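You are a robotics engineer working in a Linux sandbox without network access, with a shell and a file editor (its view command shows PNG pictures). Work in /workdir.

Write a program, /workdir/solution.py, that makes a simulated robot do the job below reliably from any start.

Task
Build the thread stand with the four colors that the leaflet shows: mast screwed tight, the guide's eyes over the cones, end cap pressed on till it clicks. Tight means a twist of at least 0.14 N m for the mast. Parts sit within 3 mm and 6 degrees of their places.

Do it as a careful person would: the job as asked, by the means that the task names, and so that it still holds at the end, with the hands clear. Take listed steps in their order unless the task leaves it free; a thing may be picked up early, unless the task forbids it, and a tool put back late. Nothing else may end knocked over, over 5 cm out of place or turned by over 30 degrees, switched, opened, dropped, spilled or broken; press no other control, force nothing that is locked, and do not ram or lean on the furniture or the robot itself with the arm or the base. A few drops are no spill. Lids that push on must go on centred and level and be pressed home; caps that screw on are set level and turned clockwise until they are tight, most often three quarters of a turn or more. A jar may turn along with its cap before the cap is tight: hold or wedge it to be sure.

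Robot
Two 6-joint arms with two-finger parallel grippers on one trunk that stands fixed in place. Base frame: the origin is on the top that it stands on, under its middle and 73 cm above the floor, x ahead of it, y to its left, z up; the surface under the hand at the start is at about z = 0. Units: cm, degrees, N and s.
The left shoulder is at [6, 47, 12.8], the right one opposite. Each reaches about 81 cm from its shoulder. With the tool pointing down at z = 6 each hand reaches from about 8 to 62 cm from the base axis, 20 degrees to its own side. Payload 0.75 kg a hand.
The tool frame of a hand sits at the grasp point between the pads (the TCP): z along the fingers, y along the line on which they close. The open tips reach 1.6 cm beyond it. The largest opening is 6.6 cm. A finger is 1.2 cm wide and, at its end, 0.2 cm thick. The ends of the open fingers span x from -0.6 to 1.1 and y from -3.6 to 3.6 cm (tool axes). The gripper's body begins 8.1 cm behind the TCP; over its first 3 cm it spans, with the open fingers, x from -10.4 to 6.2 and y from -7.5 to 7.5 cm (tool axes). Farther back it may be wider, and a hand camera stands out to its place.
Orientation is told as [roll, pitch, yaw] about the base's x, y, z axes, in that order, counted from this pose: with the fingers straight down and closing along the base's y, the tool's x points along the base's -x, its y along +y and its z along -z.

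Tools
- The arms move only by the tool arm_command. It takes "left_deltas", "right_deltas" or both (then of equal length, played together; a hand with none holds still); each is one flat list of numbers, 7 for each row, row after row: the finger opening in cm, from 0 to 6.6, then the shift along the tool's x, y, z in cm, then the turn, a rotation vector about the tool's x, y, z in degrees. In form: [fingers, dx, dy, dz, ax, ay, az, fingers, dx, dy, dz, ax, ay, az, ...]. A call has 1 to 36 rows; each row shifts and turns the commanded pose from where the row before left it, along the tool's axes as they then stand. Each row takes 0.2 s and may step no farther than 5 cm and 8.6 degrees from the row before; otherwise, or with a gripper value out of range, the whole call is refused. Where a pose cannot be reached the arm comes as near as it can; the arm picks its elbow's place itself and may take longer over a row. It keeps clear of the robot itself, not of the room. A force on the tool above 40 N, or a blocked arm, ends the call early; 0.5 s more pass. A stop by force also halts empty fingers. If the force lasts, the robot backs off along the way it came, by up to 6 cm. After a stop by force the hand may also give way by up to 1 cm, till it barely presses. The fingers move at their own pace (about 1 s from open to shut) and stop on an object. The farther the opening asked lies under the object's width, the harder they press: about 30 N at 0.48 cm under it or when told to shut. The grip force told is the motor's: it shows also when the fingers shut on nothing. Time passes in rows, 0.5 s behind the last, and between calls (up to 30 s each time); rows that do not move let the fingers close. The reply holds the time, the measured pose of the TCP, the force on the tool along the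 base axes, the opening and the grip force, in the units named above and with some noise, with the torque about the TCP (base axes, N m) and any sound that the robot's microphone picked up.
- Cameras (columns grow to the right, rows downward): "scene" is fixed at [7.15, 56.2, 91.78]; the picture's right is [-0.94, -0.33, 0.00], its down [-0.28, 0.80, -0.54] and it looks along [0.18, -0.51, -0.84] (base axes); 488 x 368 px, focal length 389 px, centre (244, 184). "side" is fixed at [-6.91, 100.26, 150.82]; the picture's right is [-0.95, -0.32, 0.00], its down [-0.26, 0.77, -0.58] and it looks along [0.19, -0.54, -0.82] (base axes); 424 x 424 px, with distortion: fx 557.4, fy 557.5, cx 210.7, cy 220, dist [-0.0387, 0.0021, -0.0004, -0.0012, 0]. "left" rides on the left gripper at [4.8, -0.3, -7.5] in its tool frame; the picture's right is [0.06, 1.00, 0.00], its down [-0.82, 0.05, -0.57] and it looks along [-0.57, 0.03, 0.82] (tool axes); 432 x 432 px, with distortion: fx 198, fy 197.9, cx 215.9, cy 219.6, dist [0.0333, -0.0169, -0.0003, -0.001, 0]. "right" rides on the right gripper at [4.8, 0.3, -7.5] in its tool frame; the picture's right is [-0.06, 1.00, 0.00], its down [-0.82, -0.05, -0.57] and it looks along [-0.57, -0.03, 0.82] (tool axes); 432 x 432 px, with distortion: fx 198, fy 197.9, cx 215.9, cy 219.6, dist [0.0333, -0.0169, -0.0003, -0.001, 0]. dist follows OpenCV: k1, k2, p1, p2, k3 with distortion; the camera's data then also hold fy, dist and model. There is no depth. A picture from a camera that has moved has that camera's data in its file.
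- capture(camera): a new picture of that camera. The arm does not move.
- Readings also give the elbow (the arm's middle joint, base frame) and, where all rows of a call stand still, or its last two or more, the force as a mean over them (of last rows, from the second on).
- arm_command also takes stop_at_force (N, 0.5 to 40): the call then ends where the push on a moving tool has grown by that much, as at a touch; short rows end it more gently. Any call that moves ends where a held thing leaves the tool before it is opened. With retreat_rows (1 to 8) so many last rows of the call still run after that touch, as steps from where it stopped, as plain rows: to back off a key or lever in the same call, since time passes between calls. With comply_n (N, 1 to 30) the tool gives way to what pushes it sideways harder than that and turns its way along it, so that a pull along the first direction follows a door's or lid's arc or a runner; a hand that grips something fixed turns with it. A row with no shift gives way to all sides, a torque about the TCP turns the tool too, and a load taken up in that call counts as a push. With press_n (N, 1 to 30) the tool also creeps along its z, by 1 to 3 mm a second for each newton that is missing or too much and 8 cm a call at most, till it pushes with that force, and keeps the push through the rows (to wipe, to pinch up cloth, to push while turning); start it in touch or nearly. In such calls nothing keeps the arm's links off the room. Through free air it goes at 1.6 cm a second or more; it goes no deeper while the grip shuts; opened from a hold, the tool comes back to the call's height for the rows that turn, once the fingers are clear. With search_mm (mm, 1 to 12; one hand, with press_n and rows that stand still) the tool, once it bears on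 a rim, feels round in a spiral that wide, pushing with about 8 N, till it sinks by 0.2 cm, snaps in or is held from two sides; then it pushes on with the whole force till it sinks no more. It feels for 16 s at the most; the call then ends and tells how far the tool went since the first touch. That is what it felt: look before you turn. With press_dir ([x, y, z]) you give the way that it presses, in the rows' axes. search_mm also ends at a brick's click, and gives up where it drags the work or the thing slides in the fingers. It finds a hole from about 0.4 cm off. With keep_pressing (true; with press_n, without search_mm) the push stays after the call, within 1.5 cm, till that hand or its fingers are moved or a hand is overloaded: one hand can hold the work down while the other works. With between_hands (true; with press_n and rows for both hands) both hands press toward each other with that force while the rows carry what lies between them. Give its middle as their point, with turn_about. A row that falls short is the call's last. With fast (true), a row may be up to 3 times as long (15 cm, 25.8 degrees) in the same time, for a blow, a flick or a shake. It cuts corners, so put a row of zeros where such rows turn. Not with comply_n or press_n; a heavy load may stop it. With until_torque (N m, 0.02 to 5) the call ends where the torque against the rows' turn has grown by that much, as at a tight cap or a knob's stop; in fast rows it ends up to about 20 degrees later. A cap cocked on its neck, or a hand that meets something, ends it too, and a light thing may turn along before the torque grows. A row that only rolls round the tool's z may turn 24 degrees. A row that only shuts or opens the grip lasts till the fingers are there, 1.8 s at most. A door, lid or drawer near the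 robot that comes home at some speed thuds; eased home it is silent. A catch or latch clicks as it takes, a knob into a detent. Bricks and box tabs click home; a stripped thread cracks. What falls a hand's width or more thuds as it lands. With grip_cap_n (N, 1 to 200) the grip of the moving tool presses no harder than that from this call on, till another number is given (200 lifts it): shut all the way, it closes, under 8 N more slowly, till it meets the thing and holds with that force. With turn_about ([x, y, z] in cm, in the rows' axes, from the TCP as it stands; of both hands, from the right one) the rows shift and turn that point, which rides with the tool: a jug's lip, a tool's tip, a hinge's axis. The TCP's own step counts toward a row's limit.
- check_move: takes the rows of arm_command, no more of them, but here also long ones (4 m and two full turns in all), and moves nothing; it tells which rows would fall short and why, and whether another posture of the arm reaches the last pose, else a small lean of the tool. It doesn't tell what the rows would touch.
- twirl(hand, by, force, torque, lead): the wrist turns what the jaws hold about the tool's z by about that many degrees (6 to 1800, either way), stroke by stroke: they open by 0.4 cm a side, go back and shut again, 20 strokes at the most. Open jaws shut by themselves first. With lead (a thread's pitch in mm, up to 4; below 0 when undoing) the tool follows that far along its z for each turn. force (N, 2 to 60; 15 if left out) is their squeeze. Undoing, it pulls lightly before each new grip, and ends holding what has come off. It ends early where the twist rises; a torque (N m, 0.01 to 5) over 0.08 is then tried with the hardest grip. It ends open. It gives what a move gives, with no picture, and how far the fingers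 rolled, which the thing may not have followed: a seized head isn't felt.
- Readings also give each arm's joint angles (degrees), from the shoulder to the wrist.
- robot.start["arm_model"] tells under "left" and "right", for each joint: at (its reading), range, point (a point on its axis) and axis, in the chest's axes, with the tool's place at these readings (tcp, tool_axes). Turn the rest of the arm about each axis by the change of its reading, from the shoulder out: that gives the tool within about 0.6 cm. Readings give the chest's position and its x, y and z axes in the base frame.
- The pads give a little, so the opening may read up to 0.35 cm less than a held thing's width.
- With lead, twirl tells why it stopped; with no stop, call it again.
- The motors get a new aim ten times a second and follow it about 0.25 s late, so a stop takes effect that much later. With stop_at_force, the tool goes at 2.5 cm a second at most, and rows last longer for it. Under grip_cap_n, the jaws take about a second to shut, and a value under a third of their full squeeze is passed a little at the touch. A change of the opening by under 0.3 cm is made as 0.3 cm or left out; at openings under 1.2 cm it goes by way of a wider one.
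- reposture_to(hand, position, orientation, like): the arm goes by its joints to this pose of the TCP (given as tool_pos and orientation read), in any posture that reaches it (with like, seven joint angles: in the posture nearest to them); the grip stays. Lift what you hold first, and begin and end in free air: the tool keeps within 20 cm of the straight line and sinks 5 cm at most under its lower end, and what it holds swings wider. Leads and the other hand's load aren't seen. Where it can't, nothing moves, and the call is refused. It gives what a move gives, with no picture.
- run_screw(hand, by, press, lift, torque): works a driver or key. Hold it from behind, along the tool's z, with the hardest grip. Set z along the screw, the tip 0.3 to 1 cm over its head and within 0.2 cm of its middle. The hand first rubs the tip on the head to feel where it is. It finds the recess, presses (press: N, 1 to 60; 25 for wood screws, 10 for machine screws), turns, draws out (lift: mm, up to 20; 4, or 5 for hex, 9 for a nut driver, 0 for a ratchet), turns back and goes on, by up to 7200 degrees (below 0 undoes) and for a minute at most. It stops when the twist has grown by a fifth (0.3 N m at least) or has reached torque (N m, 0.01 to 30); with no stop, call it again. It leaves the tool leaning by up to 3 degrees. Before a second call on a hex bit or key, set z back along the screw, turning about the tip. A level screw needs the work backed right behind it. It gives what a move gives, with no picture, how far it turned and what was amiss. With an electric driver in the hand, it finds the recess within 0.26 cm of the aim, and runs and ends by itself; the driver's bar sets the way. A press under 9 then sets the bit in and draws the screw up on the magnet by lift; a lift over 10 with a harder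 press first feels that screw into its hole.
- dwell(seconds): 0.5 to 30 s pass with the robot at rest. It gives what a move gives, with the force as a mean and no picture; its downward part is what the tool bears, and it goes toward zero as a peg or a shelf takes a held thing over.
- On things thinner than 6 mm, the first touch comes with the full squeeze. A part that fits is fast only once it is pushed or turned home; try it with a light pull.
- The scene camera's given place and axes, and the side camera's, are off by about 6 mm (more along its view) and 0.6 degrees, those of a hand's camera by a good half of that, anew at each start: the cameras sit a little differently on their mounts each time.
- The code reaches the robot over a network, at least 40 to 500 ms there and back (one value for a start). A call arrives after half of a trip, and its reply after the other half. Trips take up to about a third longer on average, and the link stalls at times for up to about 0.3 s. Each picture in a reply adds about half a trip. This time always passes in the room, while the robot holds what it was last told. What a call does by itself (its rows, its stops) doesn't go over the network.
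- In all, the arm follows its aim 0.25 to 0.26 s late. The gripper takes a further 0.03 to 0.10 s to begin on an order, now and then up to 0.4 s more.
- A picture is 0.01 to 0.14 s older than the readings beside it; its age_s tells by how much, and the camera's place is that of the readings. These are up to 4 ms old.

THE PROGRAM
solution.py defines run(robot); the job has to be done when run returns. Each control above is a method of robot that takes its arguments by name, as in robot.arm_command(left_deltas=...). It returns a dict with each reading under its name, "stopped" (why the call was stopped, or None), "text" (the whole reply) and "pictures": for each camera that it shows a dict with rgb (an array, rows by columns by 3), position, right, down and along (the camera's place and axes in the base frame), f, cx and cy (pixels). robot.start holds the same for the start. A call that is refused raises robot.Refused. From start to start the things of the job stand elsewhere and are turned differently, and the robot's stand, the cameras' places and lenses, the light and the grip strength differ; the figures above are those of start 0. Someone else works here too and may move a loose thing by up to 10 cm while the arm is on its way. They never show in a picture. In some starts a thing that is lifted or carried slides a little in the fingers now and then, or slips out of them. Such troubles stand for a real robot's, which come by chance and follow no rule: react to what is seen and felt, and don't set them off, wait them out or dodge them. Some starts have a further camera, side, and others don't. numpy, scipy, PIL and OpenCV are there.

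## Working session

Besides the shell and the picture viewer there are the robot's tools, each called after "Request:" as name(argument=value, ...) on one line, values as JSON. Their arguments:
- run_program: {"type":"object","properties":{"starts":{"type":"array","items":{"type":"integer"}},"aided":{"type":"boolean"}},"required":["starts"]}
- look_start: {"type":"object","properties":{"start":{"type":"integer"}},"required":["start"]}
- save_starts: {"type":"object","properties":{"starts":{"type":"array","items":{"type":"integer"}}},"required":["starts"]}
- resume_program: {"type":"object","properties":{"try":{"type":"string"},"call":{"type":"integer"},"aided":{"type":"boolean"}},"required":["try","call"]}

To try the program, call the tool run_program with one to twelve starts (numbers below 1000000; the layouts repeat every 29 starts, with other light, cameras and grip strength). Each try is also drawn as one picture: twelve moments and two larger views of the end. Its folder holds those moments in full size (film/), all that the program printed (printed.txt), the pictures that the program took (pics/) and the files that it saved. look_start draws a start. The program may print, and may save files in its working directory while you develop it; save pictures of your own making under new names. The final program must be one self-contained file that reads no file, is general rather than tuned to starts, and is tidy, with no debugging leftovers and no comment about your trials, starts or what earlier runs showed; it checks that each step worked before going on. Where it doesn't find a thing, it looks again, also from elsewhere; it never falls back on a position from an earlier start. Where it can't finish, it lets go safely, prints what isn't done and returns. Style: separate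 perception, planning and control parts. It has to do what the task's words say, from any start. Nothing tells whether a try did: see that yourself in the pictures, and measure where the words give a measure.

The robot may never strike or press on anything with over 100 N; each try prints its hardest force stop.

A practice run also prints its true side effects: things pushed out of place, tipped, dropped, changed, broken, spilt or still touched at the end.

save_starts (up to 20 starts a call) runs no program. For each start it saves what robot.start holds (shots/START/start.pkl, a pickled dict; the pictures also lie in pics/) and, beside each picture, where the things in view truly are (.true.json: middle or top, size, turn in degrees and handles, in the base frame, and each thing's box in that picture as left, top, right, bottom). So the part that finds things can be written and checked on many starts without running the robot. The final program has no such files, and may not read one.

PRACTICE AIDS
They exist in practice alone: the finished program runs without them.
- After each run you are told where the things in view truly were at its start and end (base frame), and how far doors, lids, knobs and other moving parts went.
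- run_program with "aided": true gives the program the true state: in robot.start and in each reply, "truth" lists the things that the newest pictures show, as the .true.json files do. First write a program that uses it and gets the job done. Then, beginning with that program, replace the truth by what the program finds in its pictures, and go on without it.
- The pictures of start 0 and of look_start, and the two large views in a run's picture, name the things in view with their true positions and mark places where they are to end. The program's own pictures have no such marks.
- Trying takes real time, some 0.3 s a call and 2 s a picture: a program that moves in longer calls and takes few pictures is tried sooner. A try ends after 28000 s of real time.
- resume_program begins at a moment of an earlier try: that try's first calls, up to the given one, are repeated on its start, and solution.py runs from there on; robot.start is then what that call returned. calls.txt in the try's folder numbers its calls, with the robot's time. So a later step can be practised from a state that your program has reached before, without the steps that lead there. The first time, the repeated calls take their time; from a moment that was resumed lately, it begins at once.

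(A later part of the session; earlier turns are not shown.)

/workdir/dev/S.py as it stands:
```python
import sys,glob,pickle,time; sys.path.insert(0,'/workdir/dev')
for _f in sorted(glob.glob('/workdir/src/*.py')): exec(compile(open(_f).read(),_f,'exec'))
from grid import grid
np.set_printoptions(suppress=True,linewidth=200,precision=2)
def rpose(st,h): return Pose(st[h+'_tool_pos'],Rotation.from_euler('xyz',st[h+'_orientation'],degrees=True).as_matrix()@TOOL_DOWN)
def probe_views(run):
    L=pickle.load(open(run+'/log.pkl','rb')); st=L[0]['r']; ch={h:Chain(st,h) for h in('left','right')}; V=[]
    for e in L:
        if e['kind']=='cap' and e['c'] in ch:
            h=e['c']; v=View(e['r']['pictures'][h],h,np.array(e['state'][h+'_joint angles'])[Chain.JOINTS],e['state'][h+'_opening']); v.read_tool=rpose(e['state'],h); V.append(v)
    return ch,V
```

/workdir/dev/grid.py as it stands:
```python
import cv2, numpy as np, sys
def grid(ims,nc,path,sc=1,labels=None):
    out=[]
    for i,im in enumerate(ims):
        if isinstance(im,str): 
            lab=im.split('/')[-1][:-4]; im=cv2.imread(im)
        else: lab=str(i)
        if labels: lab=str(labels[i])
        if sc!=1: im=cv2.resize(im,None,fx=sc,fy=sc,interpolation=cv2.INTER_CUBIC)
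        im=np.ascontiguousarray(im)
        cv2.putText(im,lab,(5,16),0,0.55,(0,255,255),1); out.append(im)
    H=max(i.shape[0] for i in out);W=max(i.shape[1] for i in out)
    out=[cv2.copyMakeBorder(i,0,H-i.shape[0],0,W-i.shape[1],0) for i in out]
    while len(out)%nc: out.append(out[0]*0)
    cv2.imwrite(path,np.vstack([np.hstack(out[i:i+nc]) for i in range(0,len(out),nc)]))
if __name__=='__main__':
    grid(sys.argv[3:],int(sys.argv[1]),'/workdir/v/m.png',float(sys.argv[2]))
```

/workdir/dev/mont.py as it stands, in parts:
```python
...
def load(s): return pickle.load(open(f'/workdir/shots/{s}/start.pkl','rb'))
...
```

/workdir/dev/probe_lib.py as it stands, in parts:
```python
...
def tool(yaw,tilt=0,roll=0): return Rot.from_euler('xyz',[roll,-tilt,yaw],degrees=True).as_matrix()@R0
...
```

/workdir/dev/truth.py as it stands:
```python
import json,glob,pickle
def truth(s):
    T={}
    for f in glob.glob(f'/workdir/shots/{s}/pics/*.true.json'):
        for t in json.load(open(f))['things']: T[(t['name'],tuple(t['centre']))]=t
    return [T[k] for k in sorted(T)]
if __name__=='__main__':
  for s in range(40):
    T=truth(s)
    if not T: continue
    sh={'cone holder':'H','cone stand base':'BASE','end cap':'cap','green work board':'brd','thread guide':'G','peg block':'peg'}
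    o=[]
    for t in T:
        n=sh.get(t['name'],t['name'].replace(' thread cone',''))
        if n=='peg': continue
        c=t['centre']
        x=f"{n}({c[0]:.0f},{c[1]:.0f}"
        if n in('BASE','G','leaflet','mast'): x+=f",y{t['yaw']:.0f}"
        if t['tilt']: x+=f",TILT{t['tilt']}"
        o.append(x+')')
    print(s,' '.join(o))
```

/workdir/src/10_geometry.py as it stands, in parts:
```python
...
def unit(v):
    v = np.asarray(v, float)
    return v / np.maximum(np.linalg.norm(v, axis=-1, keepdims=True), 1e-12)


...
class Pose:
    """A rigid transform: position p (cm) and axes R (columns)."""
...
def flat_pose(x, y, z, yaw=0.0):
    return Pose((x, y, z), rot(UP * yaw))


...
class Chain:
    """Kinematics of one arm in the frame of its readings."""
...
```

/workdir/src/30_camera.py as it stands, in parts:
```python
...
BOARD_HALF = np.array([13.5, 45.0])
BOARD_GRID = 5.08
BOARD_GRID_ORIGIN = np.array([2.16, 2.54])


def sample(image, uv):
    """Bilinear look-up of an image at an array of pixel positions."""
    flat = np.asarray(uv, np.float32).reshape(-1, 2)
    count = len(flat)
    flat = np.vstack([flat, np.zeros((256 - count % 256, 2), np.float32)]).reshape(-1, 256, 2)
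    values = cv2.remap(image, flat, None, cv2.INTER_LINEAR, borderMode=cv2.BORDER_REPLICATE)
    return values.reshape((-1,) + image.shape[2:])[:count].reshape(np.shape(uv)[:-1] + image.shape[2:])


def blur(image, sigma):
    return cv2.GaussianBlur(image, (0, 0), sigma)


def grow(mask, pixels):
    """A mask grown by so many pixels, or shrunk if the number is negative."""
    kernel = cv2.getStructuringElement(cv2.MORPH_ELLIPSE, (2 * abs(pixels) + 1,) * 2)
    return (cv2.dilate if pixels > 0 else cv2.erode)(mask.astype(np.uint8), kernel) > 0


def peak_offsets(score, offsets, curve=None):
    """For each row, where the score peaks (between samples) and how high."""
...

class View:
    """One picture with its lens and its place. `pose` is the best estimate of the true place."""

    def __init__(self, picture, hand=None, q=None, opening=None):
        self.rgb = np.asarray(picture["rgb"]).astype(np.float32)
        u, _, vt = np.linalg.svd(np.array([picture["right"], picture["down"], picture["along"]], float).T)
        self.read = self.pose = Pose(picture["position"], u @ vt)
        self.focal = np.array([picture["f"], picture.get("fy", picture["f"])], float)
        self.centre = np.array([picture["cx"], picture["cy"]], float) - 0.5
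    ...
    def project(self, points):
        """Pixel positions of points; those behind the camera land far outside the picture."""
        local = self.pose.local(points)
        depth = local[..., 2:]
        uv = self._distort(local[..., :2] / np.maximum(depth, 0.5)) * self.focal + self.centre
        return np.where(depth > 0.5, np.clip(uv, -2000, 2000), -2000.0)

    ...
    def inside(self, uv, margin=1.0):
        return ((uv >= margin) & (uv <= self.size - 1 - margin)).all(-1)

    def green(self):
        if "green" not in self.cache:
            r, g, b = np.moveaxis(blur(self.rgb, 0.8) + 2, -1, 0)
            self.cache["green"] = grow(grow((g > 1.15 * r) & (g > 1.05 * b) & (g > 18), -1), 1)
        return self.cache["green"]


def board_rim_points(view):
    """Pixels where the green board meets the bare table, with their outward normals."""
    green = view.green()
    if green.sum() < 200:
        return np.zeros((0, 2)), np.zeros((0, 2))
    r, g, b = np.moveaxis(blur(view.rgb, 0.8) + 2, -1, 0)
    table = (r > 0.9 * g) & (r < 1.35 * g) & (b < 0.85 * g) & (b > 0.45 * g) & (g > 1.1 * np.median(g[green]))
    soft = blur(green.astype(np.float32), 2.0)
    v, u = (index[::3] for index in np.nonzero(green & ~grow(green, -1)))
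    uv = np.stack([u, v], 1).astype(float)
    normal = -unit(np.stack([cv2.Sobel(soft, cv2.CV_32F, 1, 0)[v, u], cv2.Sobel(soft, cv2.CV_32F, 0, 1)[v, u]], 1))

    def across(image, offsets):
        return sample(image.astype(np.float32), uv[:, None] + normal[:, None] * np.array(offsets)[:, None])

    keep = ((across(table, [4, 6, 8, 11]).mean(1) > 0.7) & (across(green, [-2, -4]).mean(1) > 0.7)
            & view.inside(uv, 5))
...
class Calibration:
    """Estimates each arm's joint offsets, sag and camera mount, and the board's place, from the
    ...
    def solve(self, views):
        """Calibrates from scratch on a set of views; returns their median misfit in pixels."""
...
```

View /workdir/v/m.png

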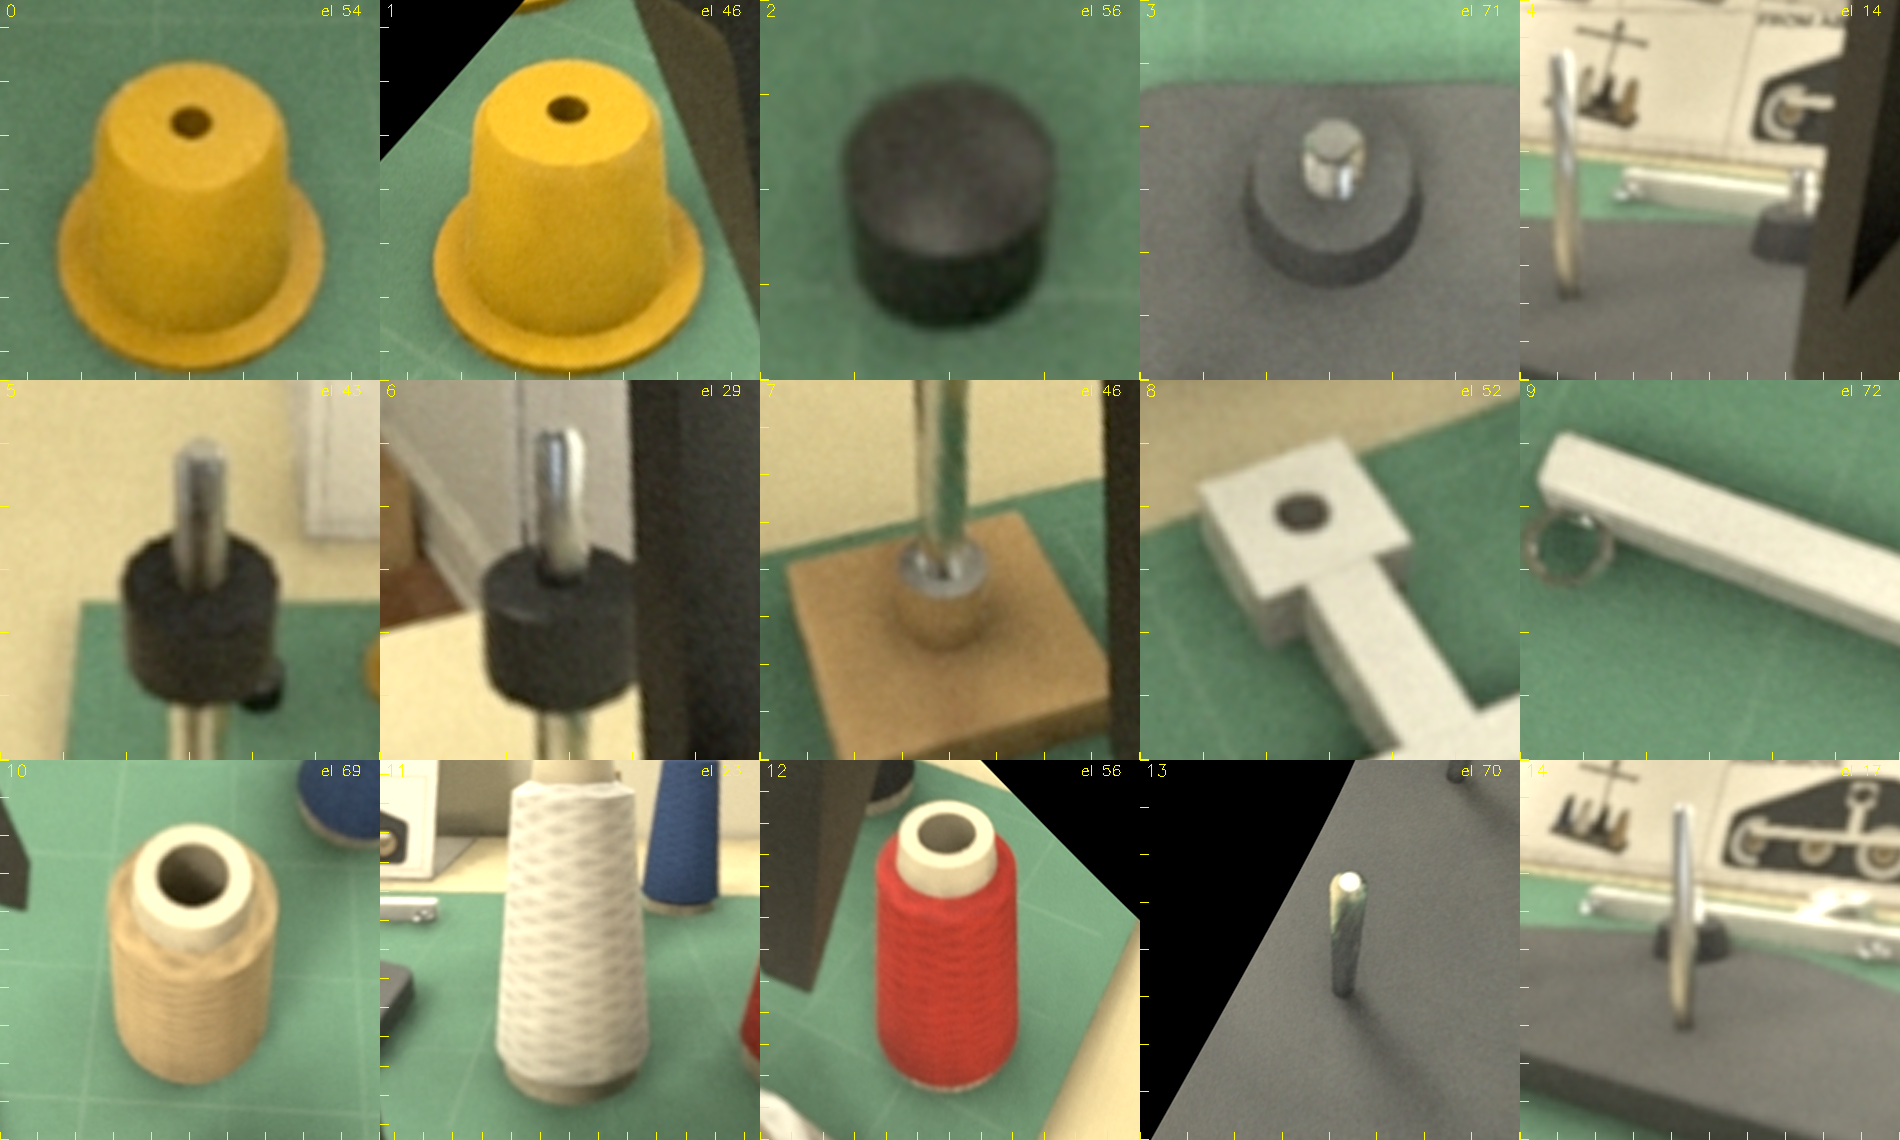

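```bash
cd /workdir; cat > src/40_fit.py <<'E'
# ======================================================================================
# Perception: fitting shapes to pictures
# ======================================================================================
def hulls_of(view, pieces):
    """Outlines of convex pieces in the undistorted picture: (corners, their points in space)."""
    found = []
    for points in pieces:
        local = view.pose.local(points)
        ahead = local[:, 2] > 0.7
        if ahead.sum() >= 3:
            xy = local[ahead, :2] / local[ahead, 2:] * view.focal[0]
            order = cv2.convexHull(xy.astype(np.float32), returnPoints=False)[:, 0]
            if len(order) >= 3:
                found.append((xy[order], points[ahead][order]))
    return found


def covered(xy, corners, margin):
    """Which points lie in a convex outline grown by a margin (pixels)."""
    hit = ((xy > corners.min(0) - margin - 1) & (xy < corners.max(0) + margin + 1)).all(1)
    if hit.any():
        out = unit(np.roll(corners, -1, 0) - corners) @ np.array([[0.0, -1.0], [1.0, 0.0]])
        hit[hit] = (xy[hit] @ out.T - np.sum(corners * out, 1)).max(1) < margin
    return hit


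def finger_hulls(view):
    if view.hand is None:
        return []
    if "fingers" not in view.cache:
        view.cache["fingers"] = hulls_of(view, [view.tool(p) for p in finger_pieces(view.opening)])
    return view.cache["fingers"]


def contour(view, shape, pose, blockers=(), spacing=2.5):
    """Points along a shape's visible outline and holes: (own points, picture normals, is a hole)."""
    hulls = hulls_of(view, [pose(piece) for piece in shape.pieces])
    loops = [(hull, 1.0) for hull in hulls]
    for ring, facing in shape.holes:
        if (pose.R @ facing) @ unit(view.pose.p - pose(ring.mean(0))) > 0.3:
            loops += [(hull, -1.0) for hull in hulls_of(view, [pose(ring)])]
    points, normals, holes = [np.zeros((0, 3))], [np.zeros((0, 2))], [np.zeros(0, bool)]
    for (corners, space), side in loops:
        corners, space = np.vstack([corners, corners[:1]]), np.vstack([space, space[:1]])
        length = np.r_[0, np.cumsum(np.minimum(np.linalg.norm(np.diff(corners, axis=0), axis=1), 400))]
        count = int(np.clip(length[-1] / spacing, 16, 240))
        at = np.interp((np.arange(count) + 0.5) * length[-1] / count, length, np.arange(len(length)))
        edge = np.minimum(at.astype(int), len(corners) - 2)
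        along = space[edge + 1] - space[edge]
        found = space[edge] + along * (at - edge)[:, None]
        uv = view.project(found)
        normal = side * unit(view.project(found + 0.01 * unit(along)) - uv) @ np.array([[0.0, -1.0], [1.0, 0.0]])
        local = view.pose.local(found)
        xy = local[:, :2] / local[:, 2:] * view.focal[0]
        keep = view.inside(uv, 4)
        if side > 0:
            for other, other_space in hulls:
                if other_space is not None and len(hulls) > 1:
                    keep &= ~covered(xy + normal, other, 0.0)
        for other, _ in blockers:
            keep &= ~covered(xy, other, 3.0)
        points.append(found[keep])
        normals.append(normal[keep])
        holes.append(np.full(keep.sum(), side < 0))
    return pose.local(np.vstack(points)), np.vstack(normals), np.concatenate(holes)


def find_edges(view, uv, normal, inside, reach):
    """Along each normal, the colour step that leaves the region `inside`: (offset, quality)."""
    offsets = np.arange(-reach - 3, reach + 3.01, 0.5)
    tangent = normal @ np.array([[0.0, 1.0], [-1.0, 0.0]])
    lines = uv[:, None, None] + normal[:, None, None] * offsets[:, None, None] + tangent[:, None, None] * np.array([[-1.0], [0.0], [1.0]])
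    colour = ndimage.gaussian_filter1d(sample(view.tone(), lines).mean(2), 1.2, axis=1)
    step = np.linalg.norm(colour[:, 7:-3] - colour[:, 3:-7], axis=2)
    member = sample(inside, lines).mean(2)
    score = np.sqrt(step) * np.maximum(member[:, :-10] + member[:, 1:-9] - member[:, 10:] - member[:, 9:-1], 0) / 2
    score *= (step >= np.roll(step, 1, 1)) & (step >= np.roll(step, -1, 1))
    score *= 1 / (1 + (offsets[5:-5] / (1.5 * reach)) ** 2)
    shift, strength = peak_offsets(score, offsets[5:-5], step)
    return shift, np.clip(strength / 0.25, 0, 1) ** 2 * view.inside(uv + normal * shift[:, None], 3)
E
cat > src/20_models.py <<'E'
# ======================================================================================
# What the parts and the hands look like (cm, in each one's own frame)
# ======================================================================================
def ring(radius, z, x=0.0, y=0.0, count=40):
    angles = np.arange(count) * 2 * np.pi / count
    return np.stack([x + radius * np.cos(angles), y + radius * np.sin(angles), np.full(count, z)], 1)


def lathe(*profile, x=0.0, y=0.0):
    """Points of a convex body of revolution, from (radius, z) pairs."""
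    return np.vstack([ring(radius, z, x, y) for radius, z in profile])


def block(xs, ys, zs):
    return np.array([(x, y, z) for x in xs for y in ys for z in zs], float)


class Shape:
    """Convex pieces, and holes (rim, the way it faces) that show in pictures."""

    def __init__(self, pieces, holes=()):
        self.pieces = pieces
        self.holes = [(rim, np.array(facing, float)) for rim, facing in holes]


def finger_pieces(opening):
    """The two fingers in the tool's frame."""
    sections = [(1.7, -0.65, 0.65, 0.25), (-1.5, -0.95, 1.2, 1.3), (-4.5, -1.5, 1.9, 2.8), (-8.1, -2.0, 2.4, 4.2)]
    return [np.vstack([block((x0, x1), side * (opening / 2 + np.array([0.0, thick])), (z,))
                       for z, x0, x1, thick in sections]) for side in (-1, 1)]
E
python3 - <<'E'
import re
p='/workdir/src/30_camera.py'; s=open(p).read()
s=s.replace('''        return self.cache["green"]
''','''        return self.cache["green"]

    def balance(self, gains):
        """Takes out exposure and colour cast by the board's green, or else with the gains given."""
        bare = grow(self.green(), -2)
        if bare.sum() > 1500:
            pixels = self.rgb[bare]
            lit = pixels[pixels[:, 1] >= np.percentile(pixels[:, 1], 40)]
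            gains = BOARD_COLOUR / np.median(lit, axis=0)
        self.colour = (self.rgb * gains).astype(np.float32)
        return gains

    def tone(self):
        """The picture on a scale in which equal steps are about equally telling."""
        if "tone" not in self.cache:
            level = self.colour.mean(2, keepdims=True)
            self.cache["tone"] = (0.5 * self.colour + 1.5 * (self.colour - level)) / 60.0
        return self.cache["tone"]
''').replace('''BOARD_GRID = 5.08
''','''BOARD_COLOUR = np.array([68.0, 112.0, 88.0])
BOARD_GRID = 5.08
''')
open(p,'w').write(s)
p='/workdir/dev/S.py'; s=open(p).read()
s=s.replace("V.append(v)","v.balance(np.ones(3)); V.append(v)")
s+='''
def shot_views(s):
    st=pickle.load(open(f'/workdir/shots/{s}/start.pkl','rb')); ch={h:Chain(st,h) for h in('left','right')}; V=[]
    for h in ch:
        v=View(st['pictures'][h],h,np.array(st[h+'_joint angles'])[Chain.JOINTS],st[h+'_opening']); v.read_tool=rpose(st,h); v.balance(np.ones(3)); V.append(v)
    return ch,V
def bgr(v,sc=1,gain=1):
    im=np.clip(v.colour*gain,0,255).astype(np.uint8)[:,:,::-1].copy()
    return im if sc==1 else cv2.resize(im,None,fx=sc,fy=sc,interpolation=cv2.INTER_CUBIC)
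def dots(im,uv,col,sc=1):
    for u in np.reshape(uv,(-1,2)):
        x,y=np.round((u+.5)*sc-.5).astype(int)
        if 0<=x<im.shape[1] and 0<=y<im.shape[0]: im[y:y+1+(sc>1.5),x:x+1+(sc>1.5)]=col
'''
open(p,'w').write(s)
E
cat > dev/t10.py <<'E'
from S import *
from truth import truth
# colour statistics after balancing, and finger overlay
cl={}
def add(n,v,P):
    uv=v.project(P); ok=v.inside(uv,3); l=v.pose.local(P); xy=l[:,:2]/l[:,2:]*v.focal[0]
    for h,_ in finger_hulls(v): ok&=~covered(xy,h,8)
    if ok.sum()>0.7*len(ok): cl.setdefault(n,[]).append(np.median(sample(v.colour,uv[ok]),0))
ims=[]
for s in range(40):
    if s==22: continue
    ch,V=shot_views(s); C=Calibration(ch); T=truth(s); C.solve(V)
    b=[t for t in T if 'board' in t['name']][0]['centre']; off=np.r_[C.x[-3:-1]-b[:2],0]
    for v in V:
        for t in T:
            c=np.array(t['centre'])+off*[1,0,0]; n=t['name']
            if t['tilt']>10: continue
            if 'thread cone' in n: add(n,v,ring(1.2,5,*c[:2])); add('core',v,ring(1.0,11.3,*c[:2]))
            if n=='cone holder': add(n,v,ring(1.2,3,*c[:2]))
            if n=='cone stand base': add(n,v,ring(2,2.1,*c[:2]))
            if n=='end cap': add(n,v,ring(.4,2,*c[:2]))
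            if n=='peg block': add(n,v,ring(2.2,2.5,*c[:2]))
        add('table',v,ring(1,0,51,-15)); add('table',v,ring(1,0,51,40))
        if s in (0,1,2,3,4,5,6,7) and v.hand=='left':
            im=bgr(v); 
            for xy,P in finger_hulls(v): cv2.polylines(im,[np.int32(xy+v.centre)],True,(0,255,255))
            ims.append(im)
for n,c in cl.items():
    c=np.array(c); f=np.c_[np.log(c[:,0]/c[:,1]),np.log(c[:,2]/c[:,1]),np.log(c.mean(1)/89.3)]
    print(n.ljust(20),len(c),np.median(c,0).round(),' '.join(str(np.percentile(f[:,k],[5,50,95])) for k in range(3)))
grid(ims,4,'v/m.png')
E
python3 dev/t10.py
```

```text
cone holder          121 [127. 109.  25.] [0.07 0.16 0.2 ] [-2.03 -1.56 -0.96] [-0.23 -0.03  0.25]
end cap              17 [43. 49. 45.] [-0.49 -0.12 -0.07] [-0.24 -0.11 -0.04] [-0.96 -0.67  0.11]
beige thread cone    33 [120. 115.  78.] [-0.01  0.03  0.06] [-0.42 -0.4  -0.37] [0.06 0.15 0.24]
core                 88 [120. 124.  99.] [-0.38 -0.06  0.34] [-0.34 -0.22 -0.13] [-0.37  0.24  0.57]
red thread cone      32 [99. 32. 25.] [0.99 1.12 1.22] [-0.31 -0.27 -0.21] [-0.67 -0.53 -0.39]
white thread cone    23 [140. 154. 142.] [-0.13 -0.11 -0.09] [-0.12 -0.1  -0.07] [0.39 0.48 0.62]
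table                43 [153. 163. 125.] [-0.1  -0.06 -0.03] [-0.29 -0.26 -0.2 ] [0.38 0.5  0.64]
cone stand base      55 [55. 63. 62.] [-0.15 -0.13 -0.11] [-0.03 -0.02 -0.01] [-0.49 -0.4  -0.25]
blue thread cone     21 [29. 44. 67.] [-0.48 -0.44 -0.42] [0.36 0.42 0.45] [-0.95 -0.65 -0.51]
black thread cone    21 [26. 29. 27.] [-0.13 -0.1  -0.04] [-0.24 -0.07 -0.04] [-1.4  -1.19 -1.06]
peg block            15 [111. 100.  67.] [-0.16  0.11  0.14] [-0.46 -0.44 -0.31] [-0.06  0.03  0.25]
```

View /workdir/v/m.png

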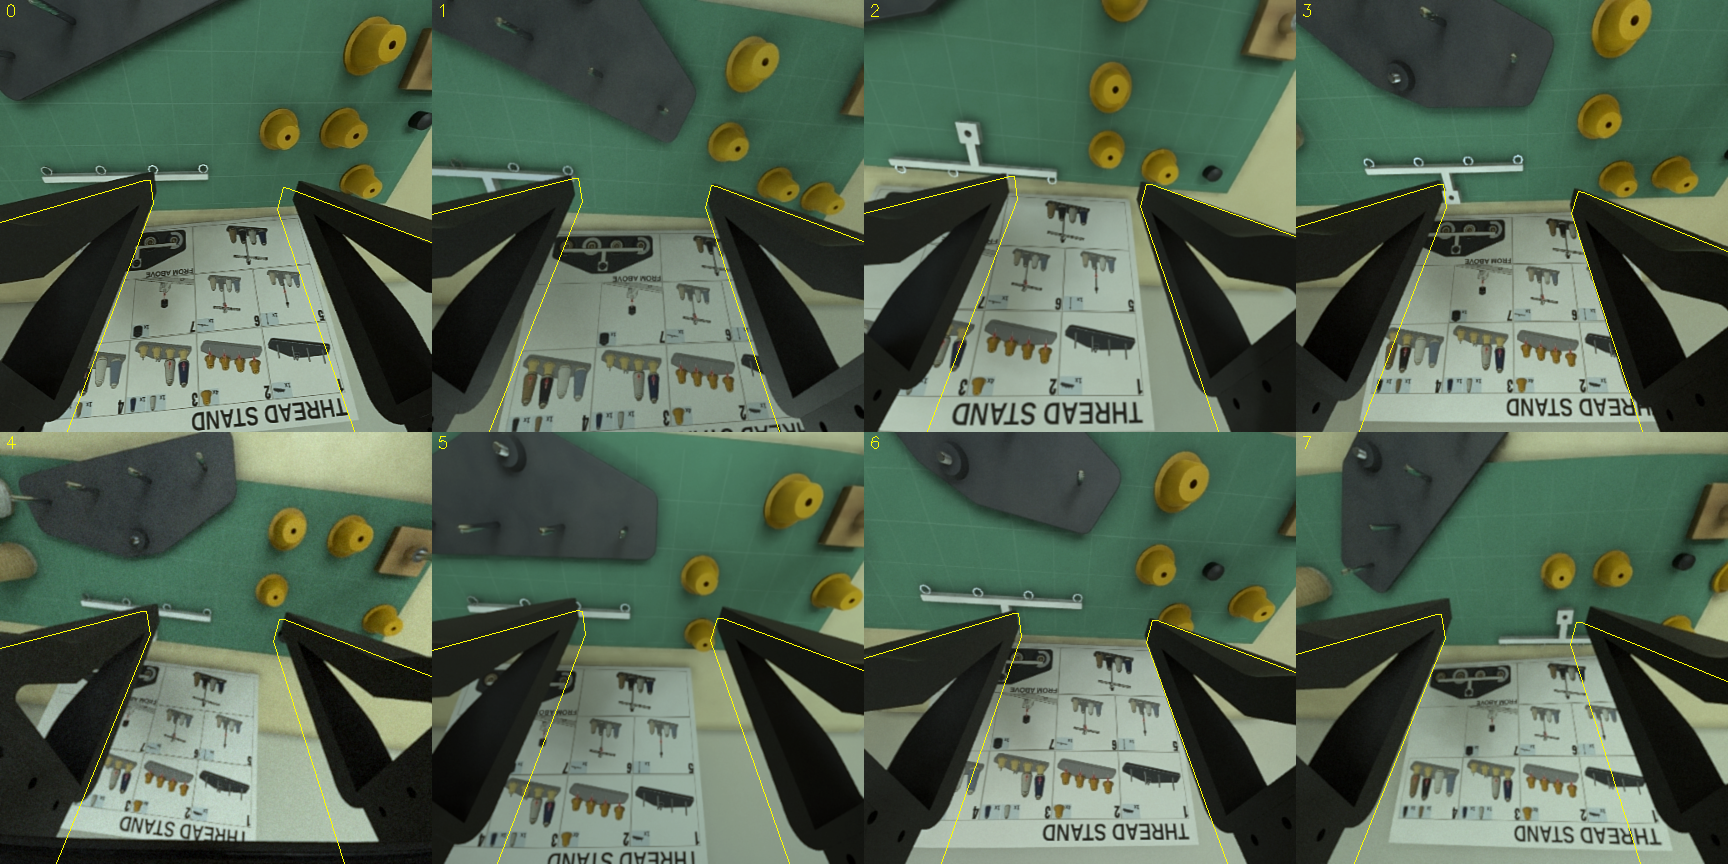

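```bash
cd /workdir; python3 - <<'E'
p='/workdir/src/30_camera.py'; s=open(p).read()
s=s.replace("[68.0, 112.0, 88.0]","[76.0, 112.0, 93.0]")
s=s.replace('''        return self.cache["tone"]
''','''        return self.cache["tone"]

    def share(self, *materials):
        """For each pixel, how likely it shows one of these materials."""
        if "materials" not in self.cache:
            self.cache["materials"] = material_odds(blur(self.colour, 0.7))
        return sum(self.cache["materials"][name] for name in materials)
''')
s=s.replace('''class View:''','''def material_odds(colour):
    """Likelihood of each material for balanced colours (an array that ends in r, g, b)."""
    logs = np.log(np.asarray(colour, np.float32) + 10)
    redness, blueness = logs[..., 0] - logs[..., 1], logs[..., 2] - logs[..., 1]
    light = logs.mean(-1)
    odds = {}
    for name, (rgb, hue_spread, darker, lighter) in MATERIALS.items():
        r, g, b = (float(v) for v in np.log(np.array(rgb) + 10.0))
        off = light - (r + g + b) / 3
        cost = (((redness - (r - g)) ** 2 + (blueness - (b - g)) ** 2) / hue_spread ** 2
                + np.where(off < 0, off / darker, off / lighter) ** 2)
        odds[name] = (1 + cost / 5) ** -4 / (hue_spread * 10)
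    total = sum(odds.values()) + 1e-4
    return {name: value / total for name, value in odds.items()}


class View:''')
s=s.replace('''BOARD_GRID_ORIGIN = np.array([2.16, 2.54])
''','''BOARD_GRID_ORIGIN = np.array([2.16, 2.54])

# Balanced colour, how far its hue strays, and how much darker and lighter it gets (log scale).
MATERIALS = {
    "board": ((70, 104, 86), 0.07, 0.4, 0.2),
    "table": ((171, 163, 132), 0.04, 0.3, 0.2),
    "yellow": ((142, 109, 26), 0.25, 0.4, 0.3),
    "beige": ((134, 115, 82), 0.06, 0.3, 0.25),
    "red": ((111, 32, 26), 0.2, 0.4, 0.4),
    "blue": ((32, 44, 71), 0.12, 0.4, 0.3),
    "white": ((165, 163, 156), 0.05, 0.25, 0.4),
    "slate": ((60, 61, 63), 0.05, 0.25, 0.25),
    "black": ((28, 28, 27), 0.08, 0.8, 0.2),
}
''')
open(p,'w').write(s)
E
cat > dev/shapefit.py <<'E'
from S import *
from scipy.spatial import cKDTree
def shapefit(views,make,x0,prior,mats,reaches=(5,3,2,2),show=None):
    x=np.array(x0,float); prior=np.array(prior,float)
    for reach in reaches:
        obs=[]; shape,pose=make(x)
        for v in views:
            P,n,hole=contour(v,shape,pose,[(c,s) for c,s in finger_hulls(v)])
            if len(P)<10: continue
            uv=v.project(P); off,q=find_edges(v,uv,n,v.share(*mats),reach); k=q>0.3
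            obs.append((v,(uv+n*off[:,None])[k],q[k]))
        def res(x):
            shape,pose=make(x); o=[]
            for v,m,q in obs:
                P,n,hole=contour(v,shape,pose,(),1.0); uv=v.project(P); i=cKDTree(uv).query(m)[1]; o.append(np.sum((m-uv[i])*n[i],1)*q)
            return np.concatenate(o)
        r=res(x); Jm=np.stack([(res(x+np.eye(len(x))[i]*.02)-r)/.02 for i in range(len(x))],1); dx=np.zeros(len(x))
        for _ in range(5):
            w=1/(1+((r+Jm@dx)/(reach*.25))**2)**2*(np.abs(Jm).max(1)<60); dx=-np.linalg.solve(Jm.T@(Jm*w[:,None])+np.diag(prior**-2),Jm.T@(r*w)+(x-x0)/prior**2)
        x+=dx
    print('n',len(r),'med',np.median(np.abs(r+Jm@dx)).round(2),x)
    if show is not None:
        shape,pose=make(x)
        for v,m,q in sorted(obs,key=lambda o:-len(o[1]))[:2]:
            P,n,hole=contour(v,shape,pose,finger_hulls(v)); uv=v.project(P); c=(uv.min(0)+uv.max(0))/2; h=(uv.max(0)-uv.min(0)).max()/2+8; sc=190/h
            M=np.array([[sc,0,190-c[0]*sc],[0,sc,190-c[1]*sc]]); im=cv2.warpAffine(bgr(v,1,1.3),M,(380,380),flags=cv2.INTER_CUBIC)
            dots(im,(uv-c)*sc+190,(255,0,255)); dots(im,(m-c)*sc+190,(255,255,0)); show.append(im)
    return x
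def plate_outline(L,back,end,front,flat,rad=1.0):
    poly=np.array([(-L,back),(L,back),(L,end),(flat,front),(-flat,front),(-L,end)]); out=[]
    for i in range(6):
        a,b,c=poly[i-1],poly[i],poly[(i+1)%6]; u,w=unit(a-b),unit(c-b); half=np.arccos(u@w)/2; ce=b+unit(u+w)*rad/np.sin(half)
        t0=b+u*rad/np.tan(half)-ce; t1=b+w*rad/np.tan(half)-ce
        out+=[ce+rad*unit(t0*(1-s)+t1*s) for s in np.linspace(0,1,7)]
    return np.array(out)
if __name__=='__main__':
  show=[]
  ch,V=probe_views('runs/005_start18'); C=Calibration(ch); C.solve(V); ox,oy=C.x[-3]-34.5,C.x[-2]-2
  near=lambda p,d,VV=V:[v for v in VV if np.linalg.norm(v.pose.p-p)<d and v.inside(v.project(np.array(p,float)),10)]
  for p in ([34.8,24,3],[26,24,3]):
    shapefit(near(p,26),lambda x:(Shape([lathe((x[2],0),(x[2],x[3])),lathe((x[4],x[3]),(x[5],x[6]))],[(ring(x[7],x[6]),UP)]),Pose((x[0],x[1],.9))),[p[0]+ox,p[1]+oy,2.5,.3,1.9,1.6,4.1,.35],[1]*8,['yellow'],show=show if p[0]>30 else None)
  p=[26,-28.5,6]
  shapefit(near(p,34),lambda x:(Shape([lathe((x[2],x[3]),(x[4],x[5]))]),Pose((x[0],x[1],.9))),[p[0]+ox,p[1]+oy,2.6,1,1.8,9.2],[1]*6,['red'],show=show)
  p=[35,-19.5,6]
  shapefit(near(p,30),lambda x:(Shape([lathe((x[2],x[3]),(x[4],x[5])),lathe((2.2,0),(x[6],x[7]))],[(ring(x[8],x[7]),UP)]),Pose((x[0],x[1],.9))),[p[0]+ox,p[1]+oy,2.6,1,1.8,9.2,1.2,10.4,.75],[1]*9,['beige','table','white'],show=show)
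  p=[42.3,39.1,2]
  shapefit(near(p,30),lambda x:(Shape([lathe((x[2],0),(x[3],x[4]))]),Pose((x[0],x[1],.9))),[p[0]+ox,p[1]+oy,1.1,1.1,2],[1]*5,['black','slate'],show=show)
  p=[27,41.8,21]
  shapefit(near(p,22),lambda x:(Shape([lathe((x[2],x[3]),(x[2],x[4]))]),Pose((x[0],x[1],0))),[p[0]+ox,p[1]+oy,1.3,20,22.2],[1]*5,['black','slate'],show=show)
  def base(x):
    o=plate_outline(*x[3:8],x[9]); return Shape([np.vstack([np.c_[o,np.full(len(o),z)] for z in (0,x[8])])]),flat_pose(x[0],x[1],.9,-90+x[2]*3)
  def guide(x):
    return Shape([block((-x[3],x[3]),(-x[3],x[3]),(0,x[4])),block((-x[5],x[5]),(-x[6],0),(0,x[7])),block((-x[8],x[8]),(-x[6]-x[9],-x[6]+x[9]),(0,x[7]))],[(ring(x[10],x[4]),UP)]),flat_pose(x[0],x[1],.9,-90+x[2]*3)
  shapefit(V[:16],base,[29.8+ox,2+oy,0,15,-5.9,1.5,5.9,3,1.2,1],[1]*10,['slate','black'],show=show)
  shapefit(near([43,2,2],30),guide,[46+ox,2+oy,0,1.3,1.4,.6,5,1.2,12,.5,.42],[1]*11,['white'],show=show)
  ch,V=probe_views('runs/004_start12'); C=Calibration(ch); C.solve(V); ox,oy=C.x[-3]-34.5,C.x[-2]-2
  shapefit(V[::3],base,[29.8+ox,2+oy,0,15,-5.9,1.5,5.9,3,1.2,1],[1]*10,['slate','black'])
  shapefit(V[::3],guide,[46+ox,2+oy,0,1.3,1.4,.6,5,1.2,12,.5,.42],[1]*11,['white'])
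  grid(show,5,'v/m.png')
E
time python3 dev/shapefit.py
```

```text
n 0 med nan [34.53 23.92  2.5   0.3   1.9   1.6   4.1   0.35]
n 0 med nan [25.73 23.92  2.5   0.3   1.9   1.6   4.1   0.35]
n 0 med nan [ 25.73 -28.58   2.6    1.     1.8    9.2 ]
n 0 med nan [ 34.73 -19.58   2.6    1.     1.8    9.2    1.2   10.4    0.75]
n 0 med nan [42.03 39.02  1.1   1.1   2.  ]
n 0 med nan [26.73 41.72  1.3  20.   22.2 ]
n 0 med nan [29.53  1.92  0.   15.   -5.9   1.5   5.9   3.    1.2   1.  ]
n 0 med nan [45.73  1.92  0.    1.3   1.4   0.6   5.    1.2  12.    0.5   0.42]
n 3 med 0.06 [29.87  2.05  0.02 14.97 -5.96  1.47  5.87  3.01  1.22  1.02]
n 0 med nan [46.06  2.04  0.    1.3   1.4   0.6   5.    1.2  12.    0.5   0.42]
numpy/_core/fromnumeric.py:3860: RuntimeWarning: Mean of empty slice.
  return _methods._mean(a, axis=axis, dtype=dtype,
numpy/_core/_methods.py:144: RuntimeWarning: invalid value encountered in scalar divide
  ret = ret.dtype.type(ret / rcount)

real	0m12.713s
user	0m11.549s
sys	0m1.355s
```

View /workdir/v/m.png

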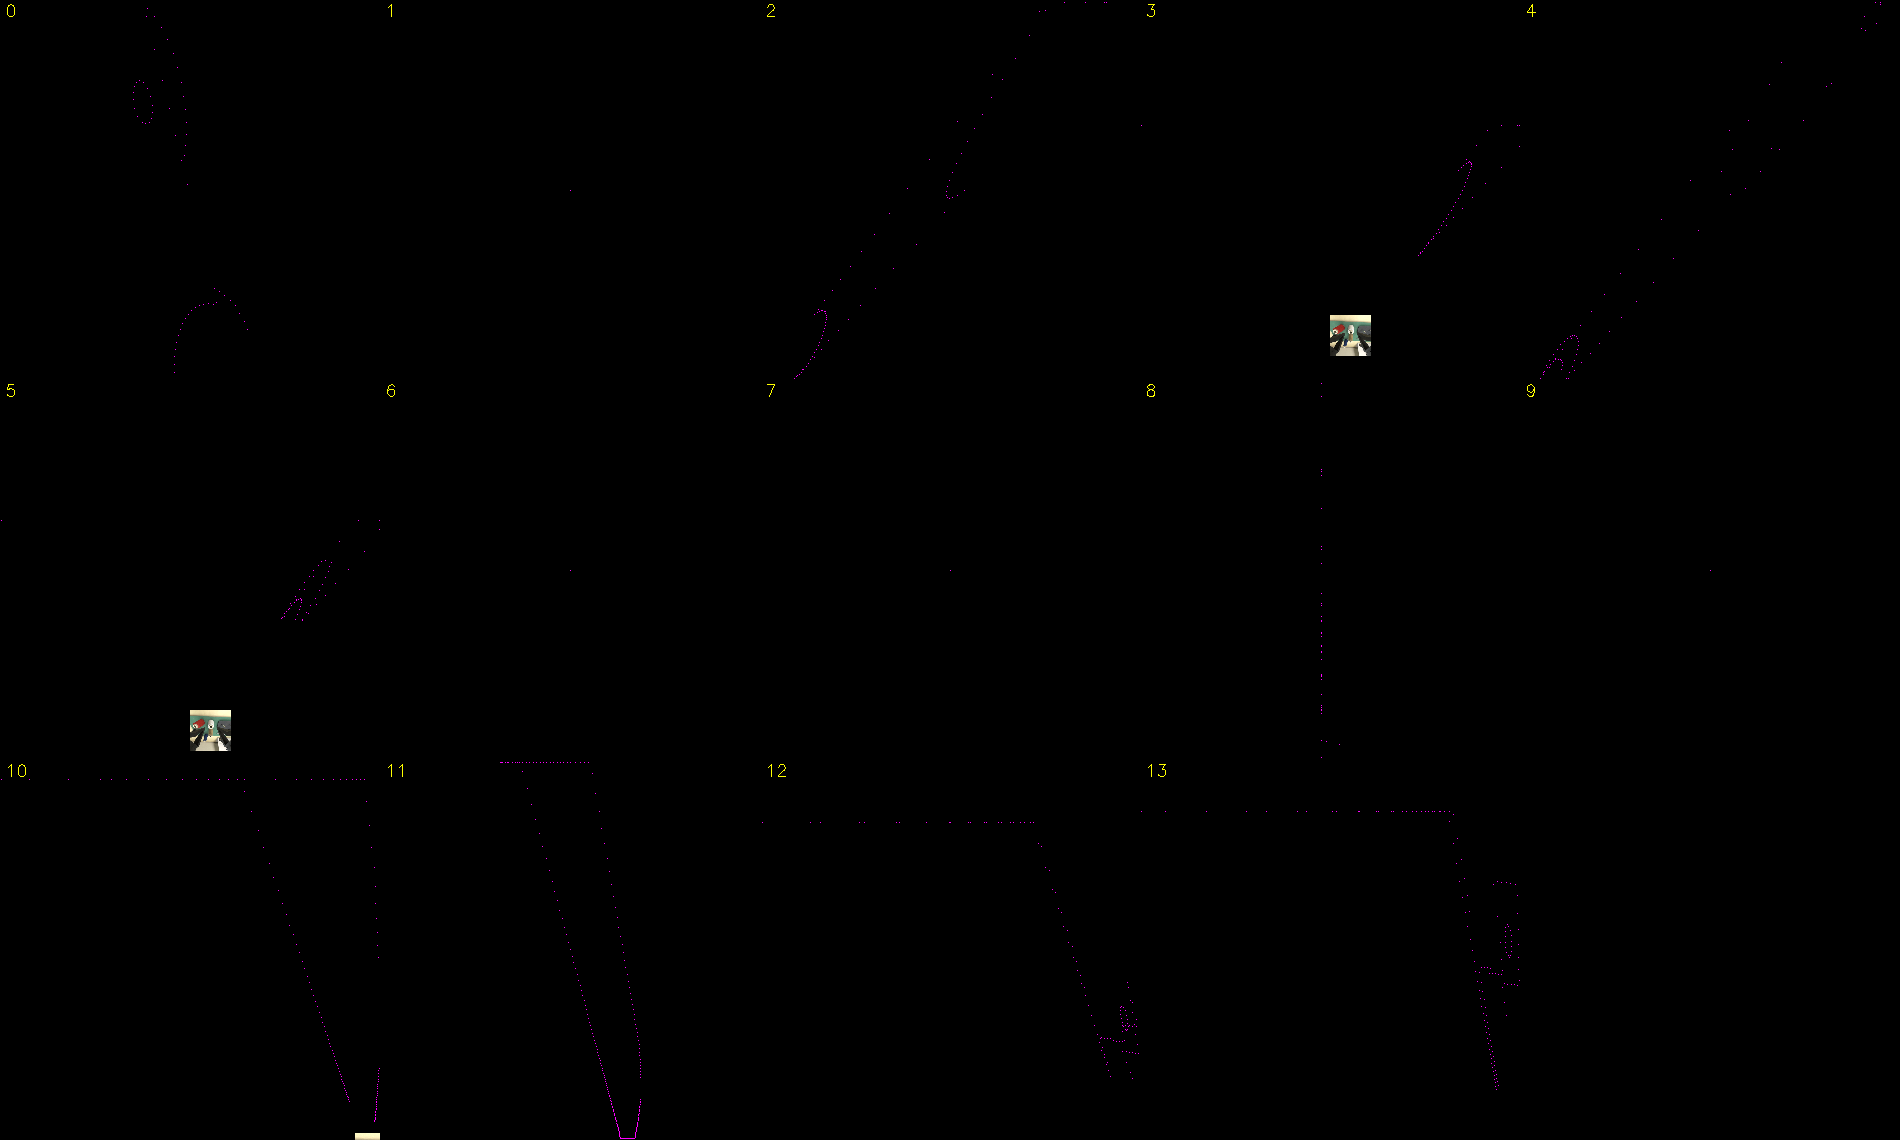

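```bash
cd /workdir; sed -i 's/uv=v.project(P)/uv=v.project(pose(P))/g' dev/shapefit.py; time python3 dev/shapefit.py
```

```text
n 667 med 0.26 [34.46 23.93  2.62  0.52  2.23  1.49  3.93  0.26]
n 591 med 0.15 [25.65 23.88  2.64  0.45  2.    1.61  4.12  0.33]
n 363 med 0.18 [ 25.89 -28.64   2.78   1.02   1.83   9.82]
n 352 med 0.12 [ 34.84 -19.6    2.81   0.98   1.88   9.73   1.75  10.09   0.59]
n 96 med 0.12 [41.91 39.05  1.05  1.11  1.6 ]
n 137 med 0.16 [26.53 41.59  1.25 20.79 22.45]
n 1887 med 0.17 [29.56  1.87  0.07 14.99 -5.92  0.86  5.87  2.97  1.45  1.43]
n 1730 med 0.09 [45.78  1.94  0.08  1.31  1.36  0.6   4.91  1.35 11.97  0.45  0.41]
n 3978 med 0.17 [29.92  2.    0.08 14.96 -5.92  0.85  5.84  3.02  1.5   1.3 ]
n 3343 med 0.09 [46.07  2.07  0.08  1.27  1.43  0.59  4.87  1.38 11.92  0.43  0.41]
real	0m12.538s
user	0m11.611s
sys	0m1.151s
```

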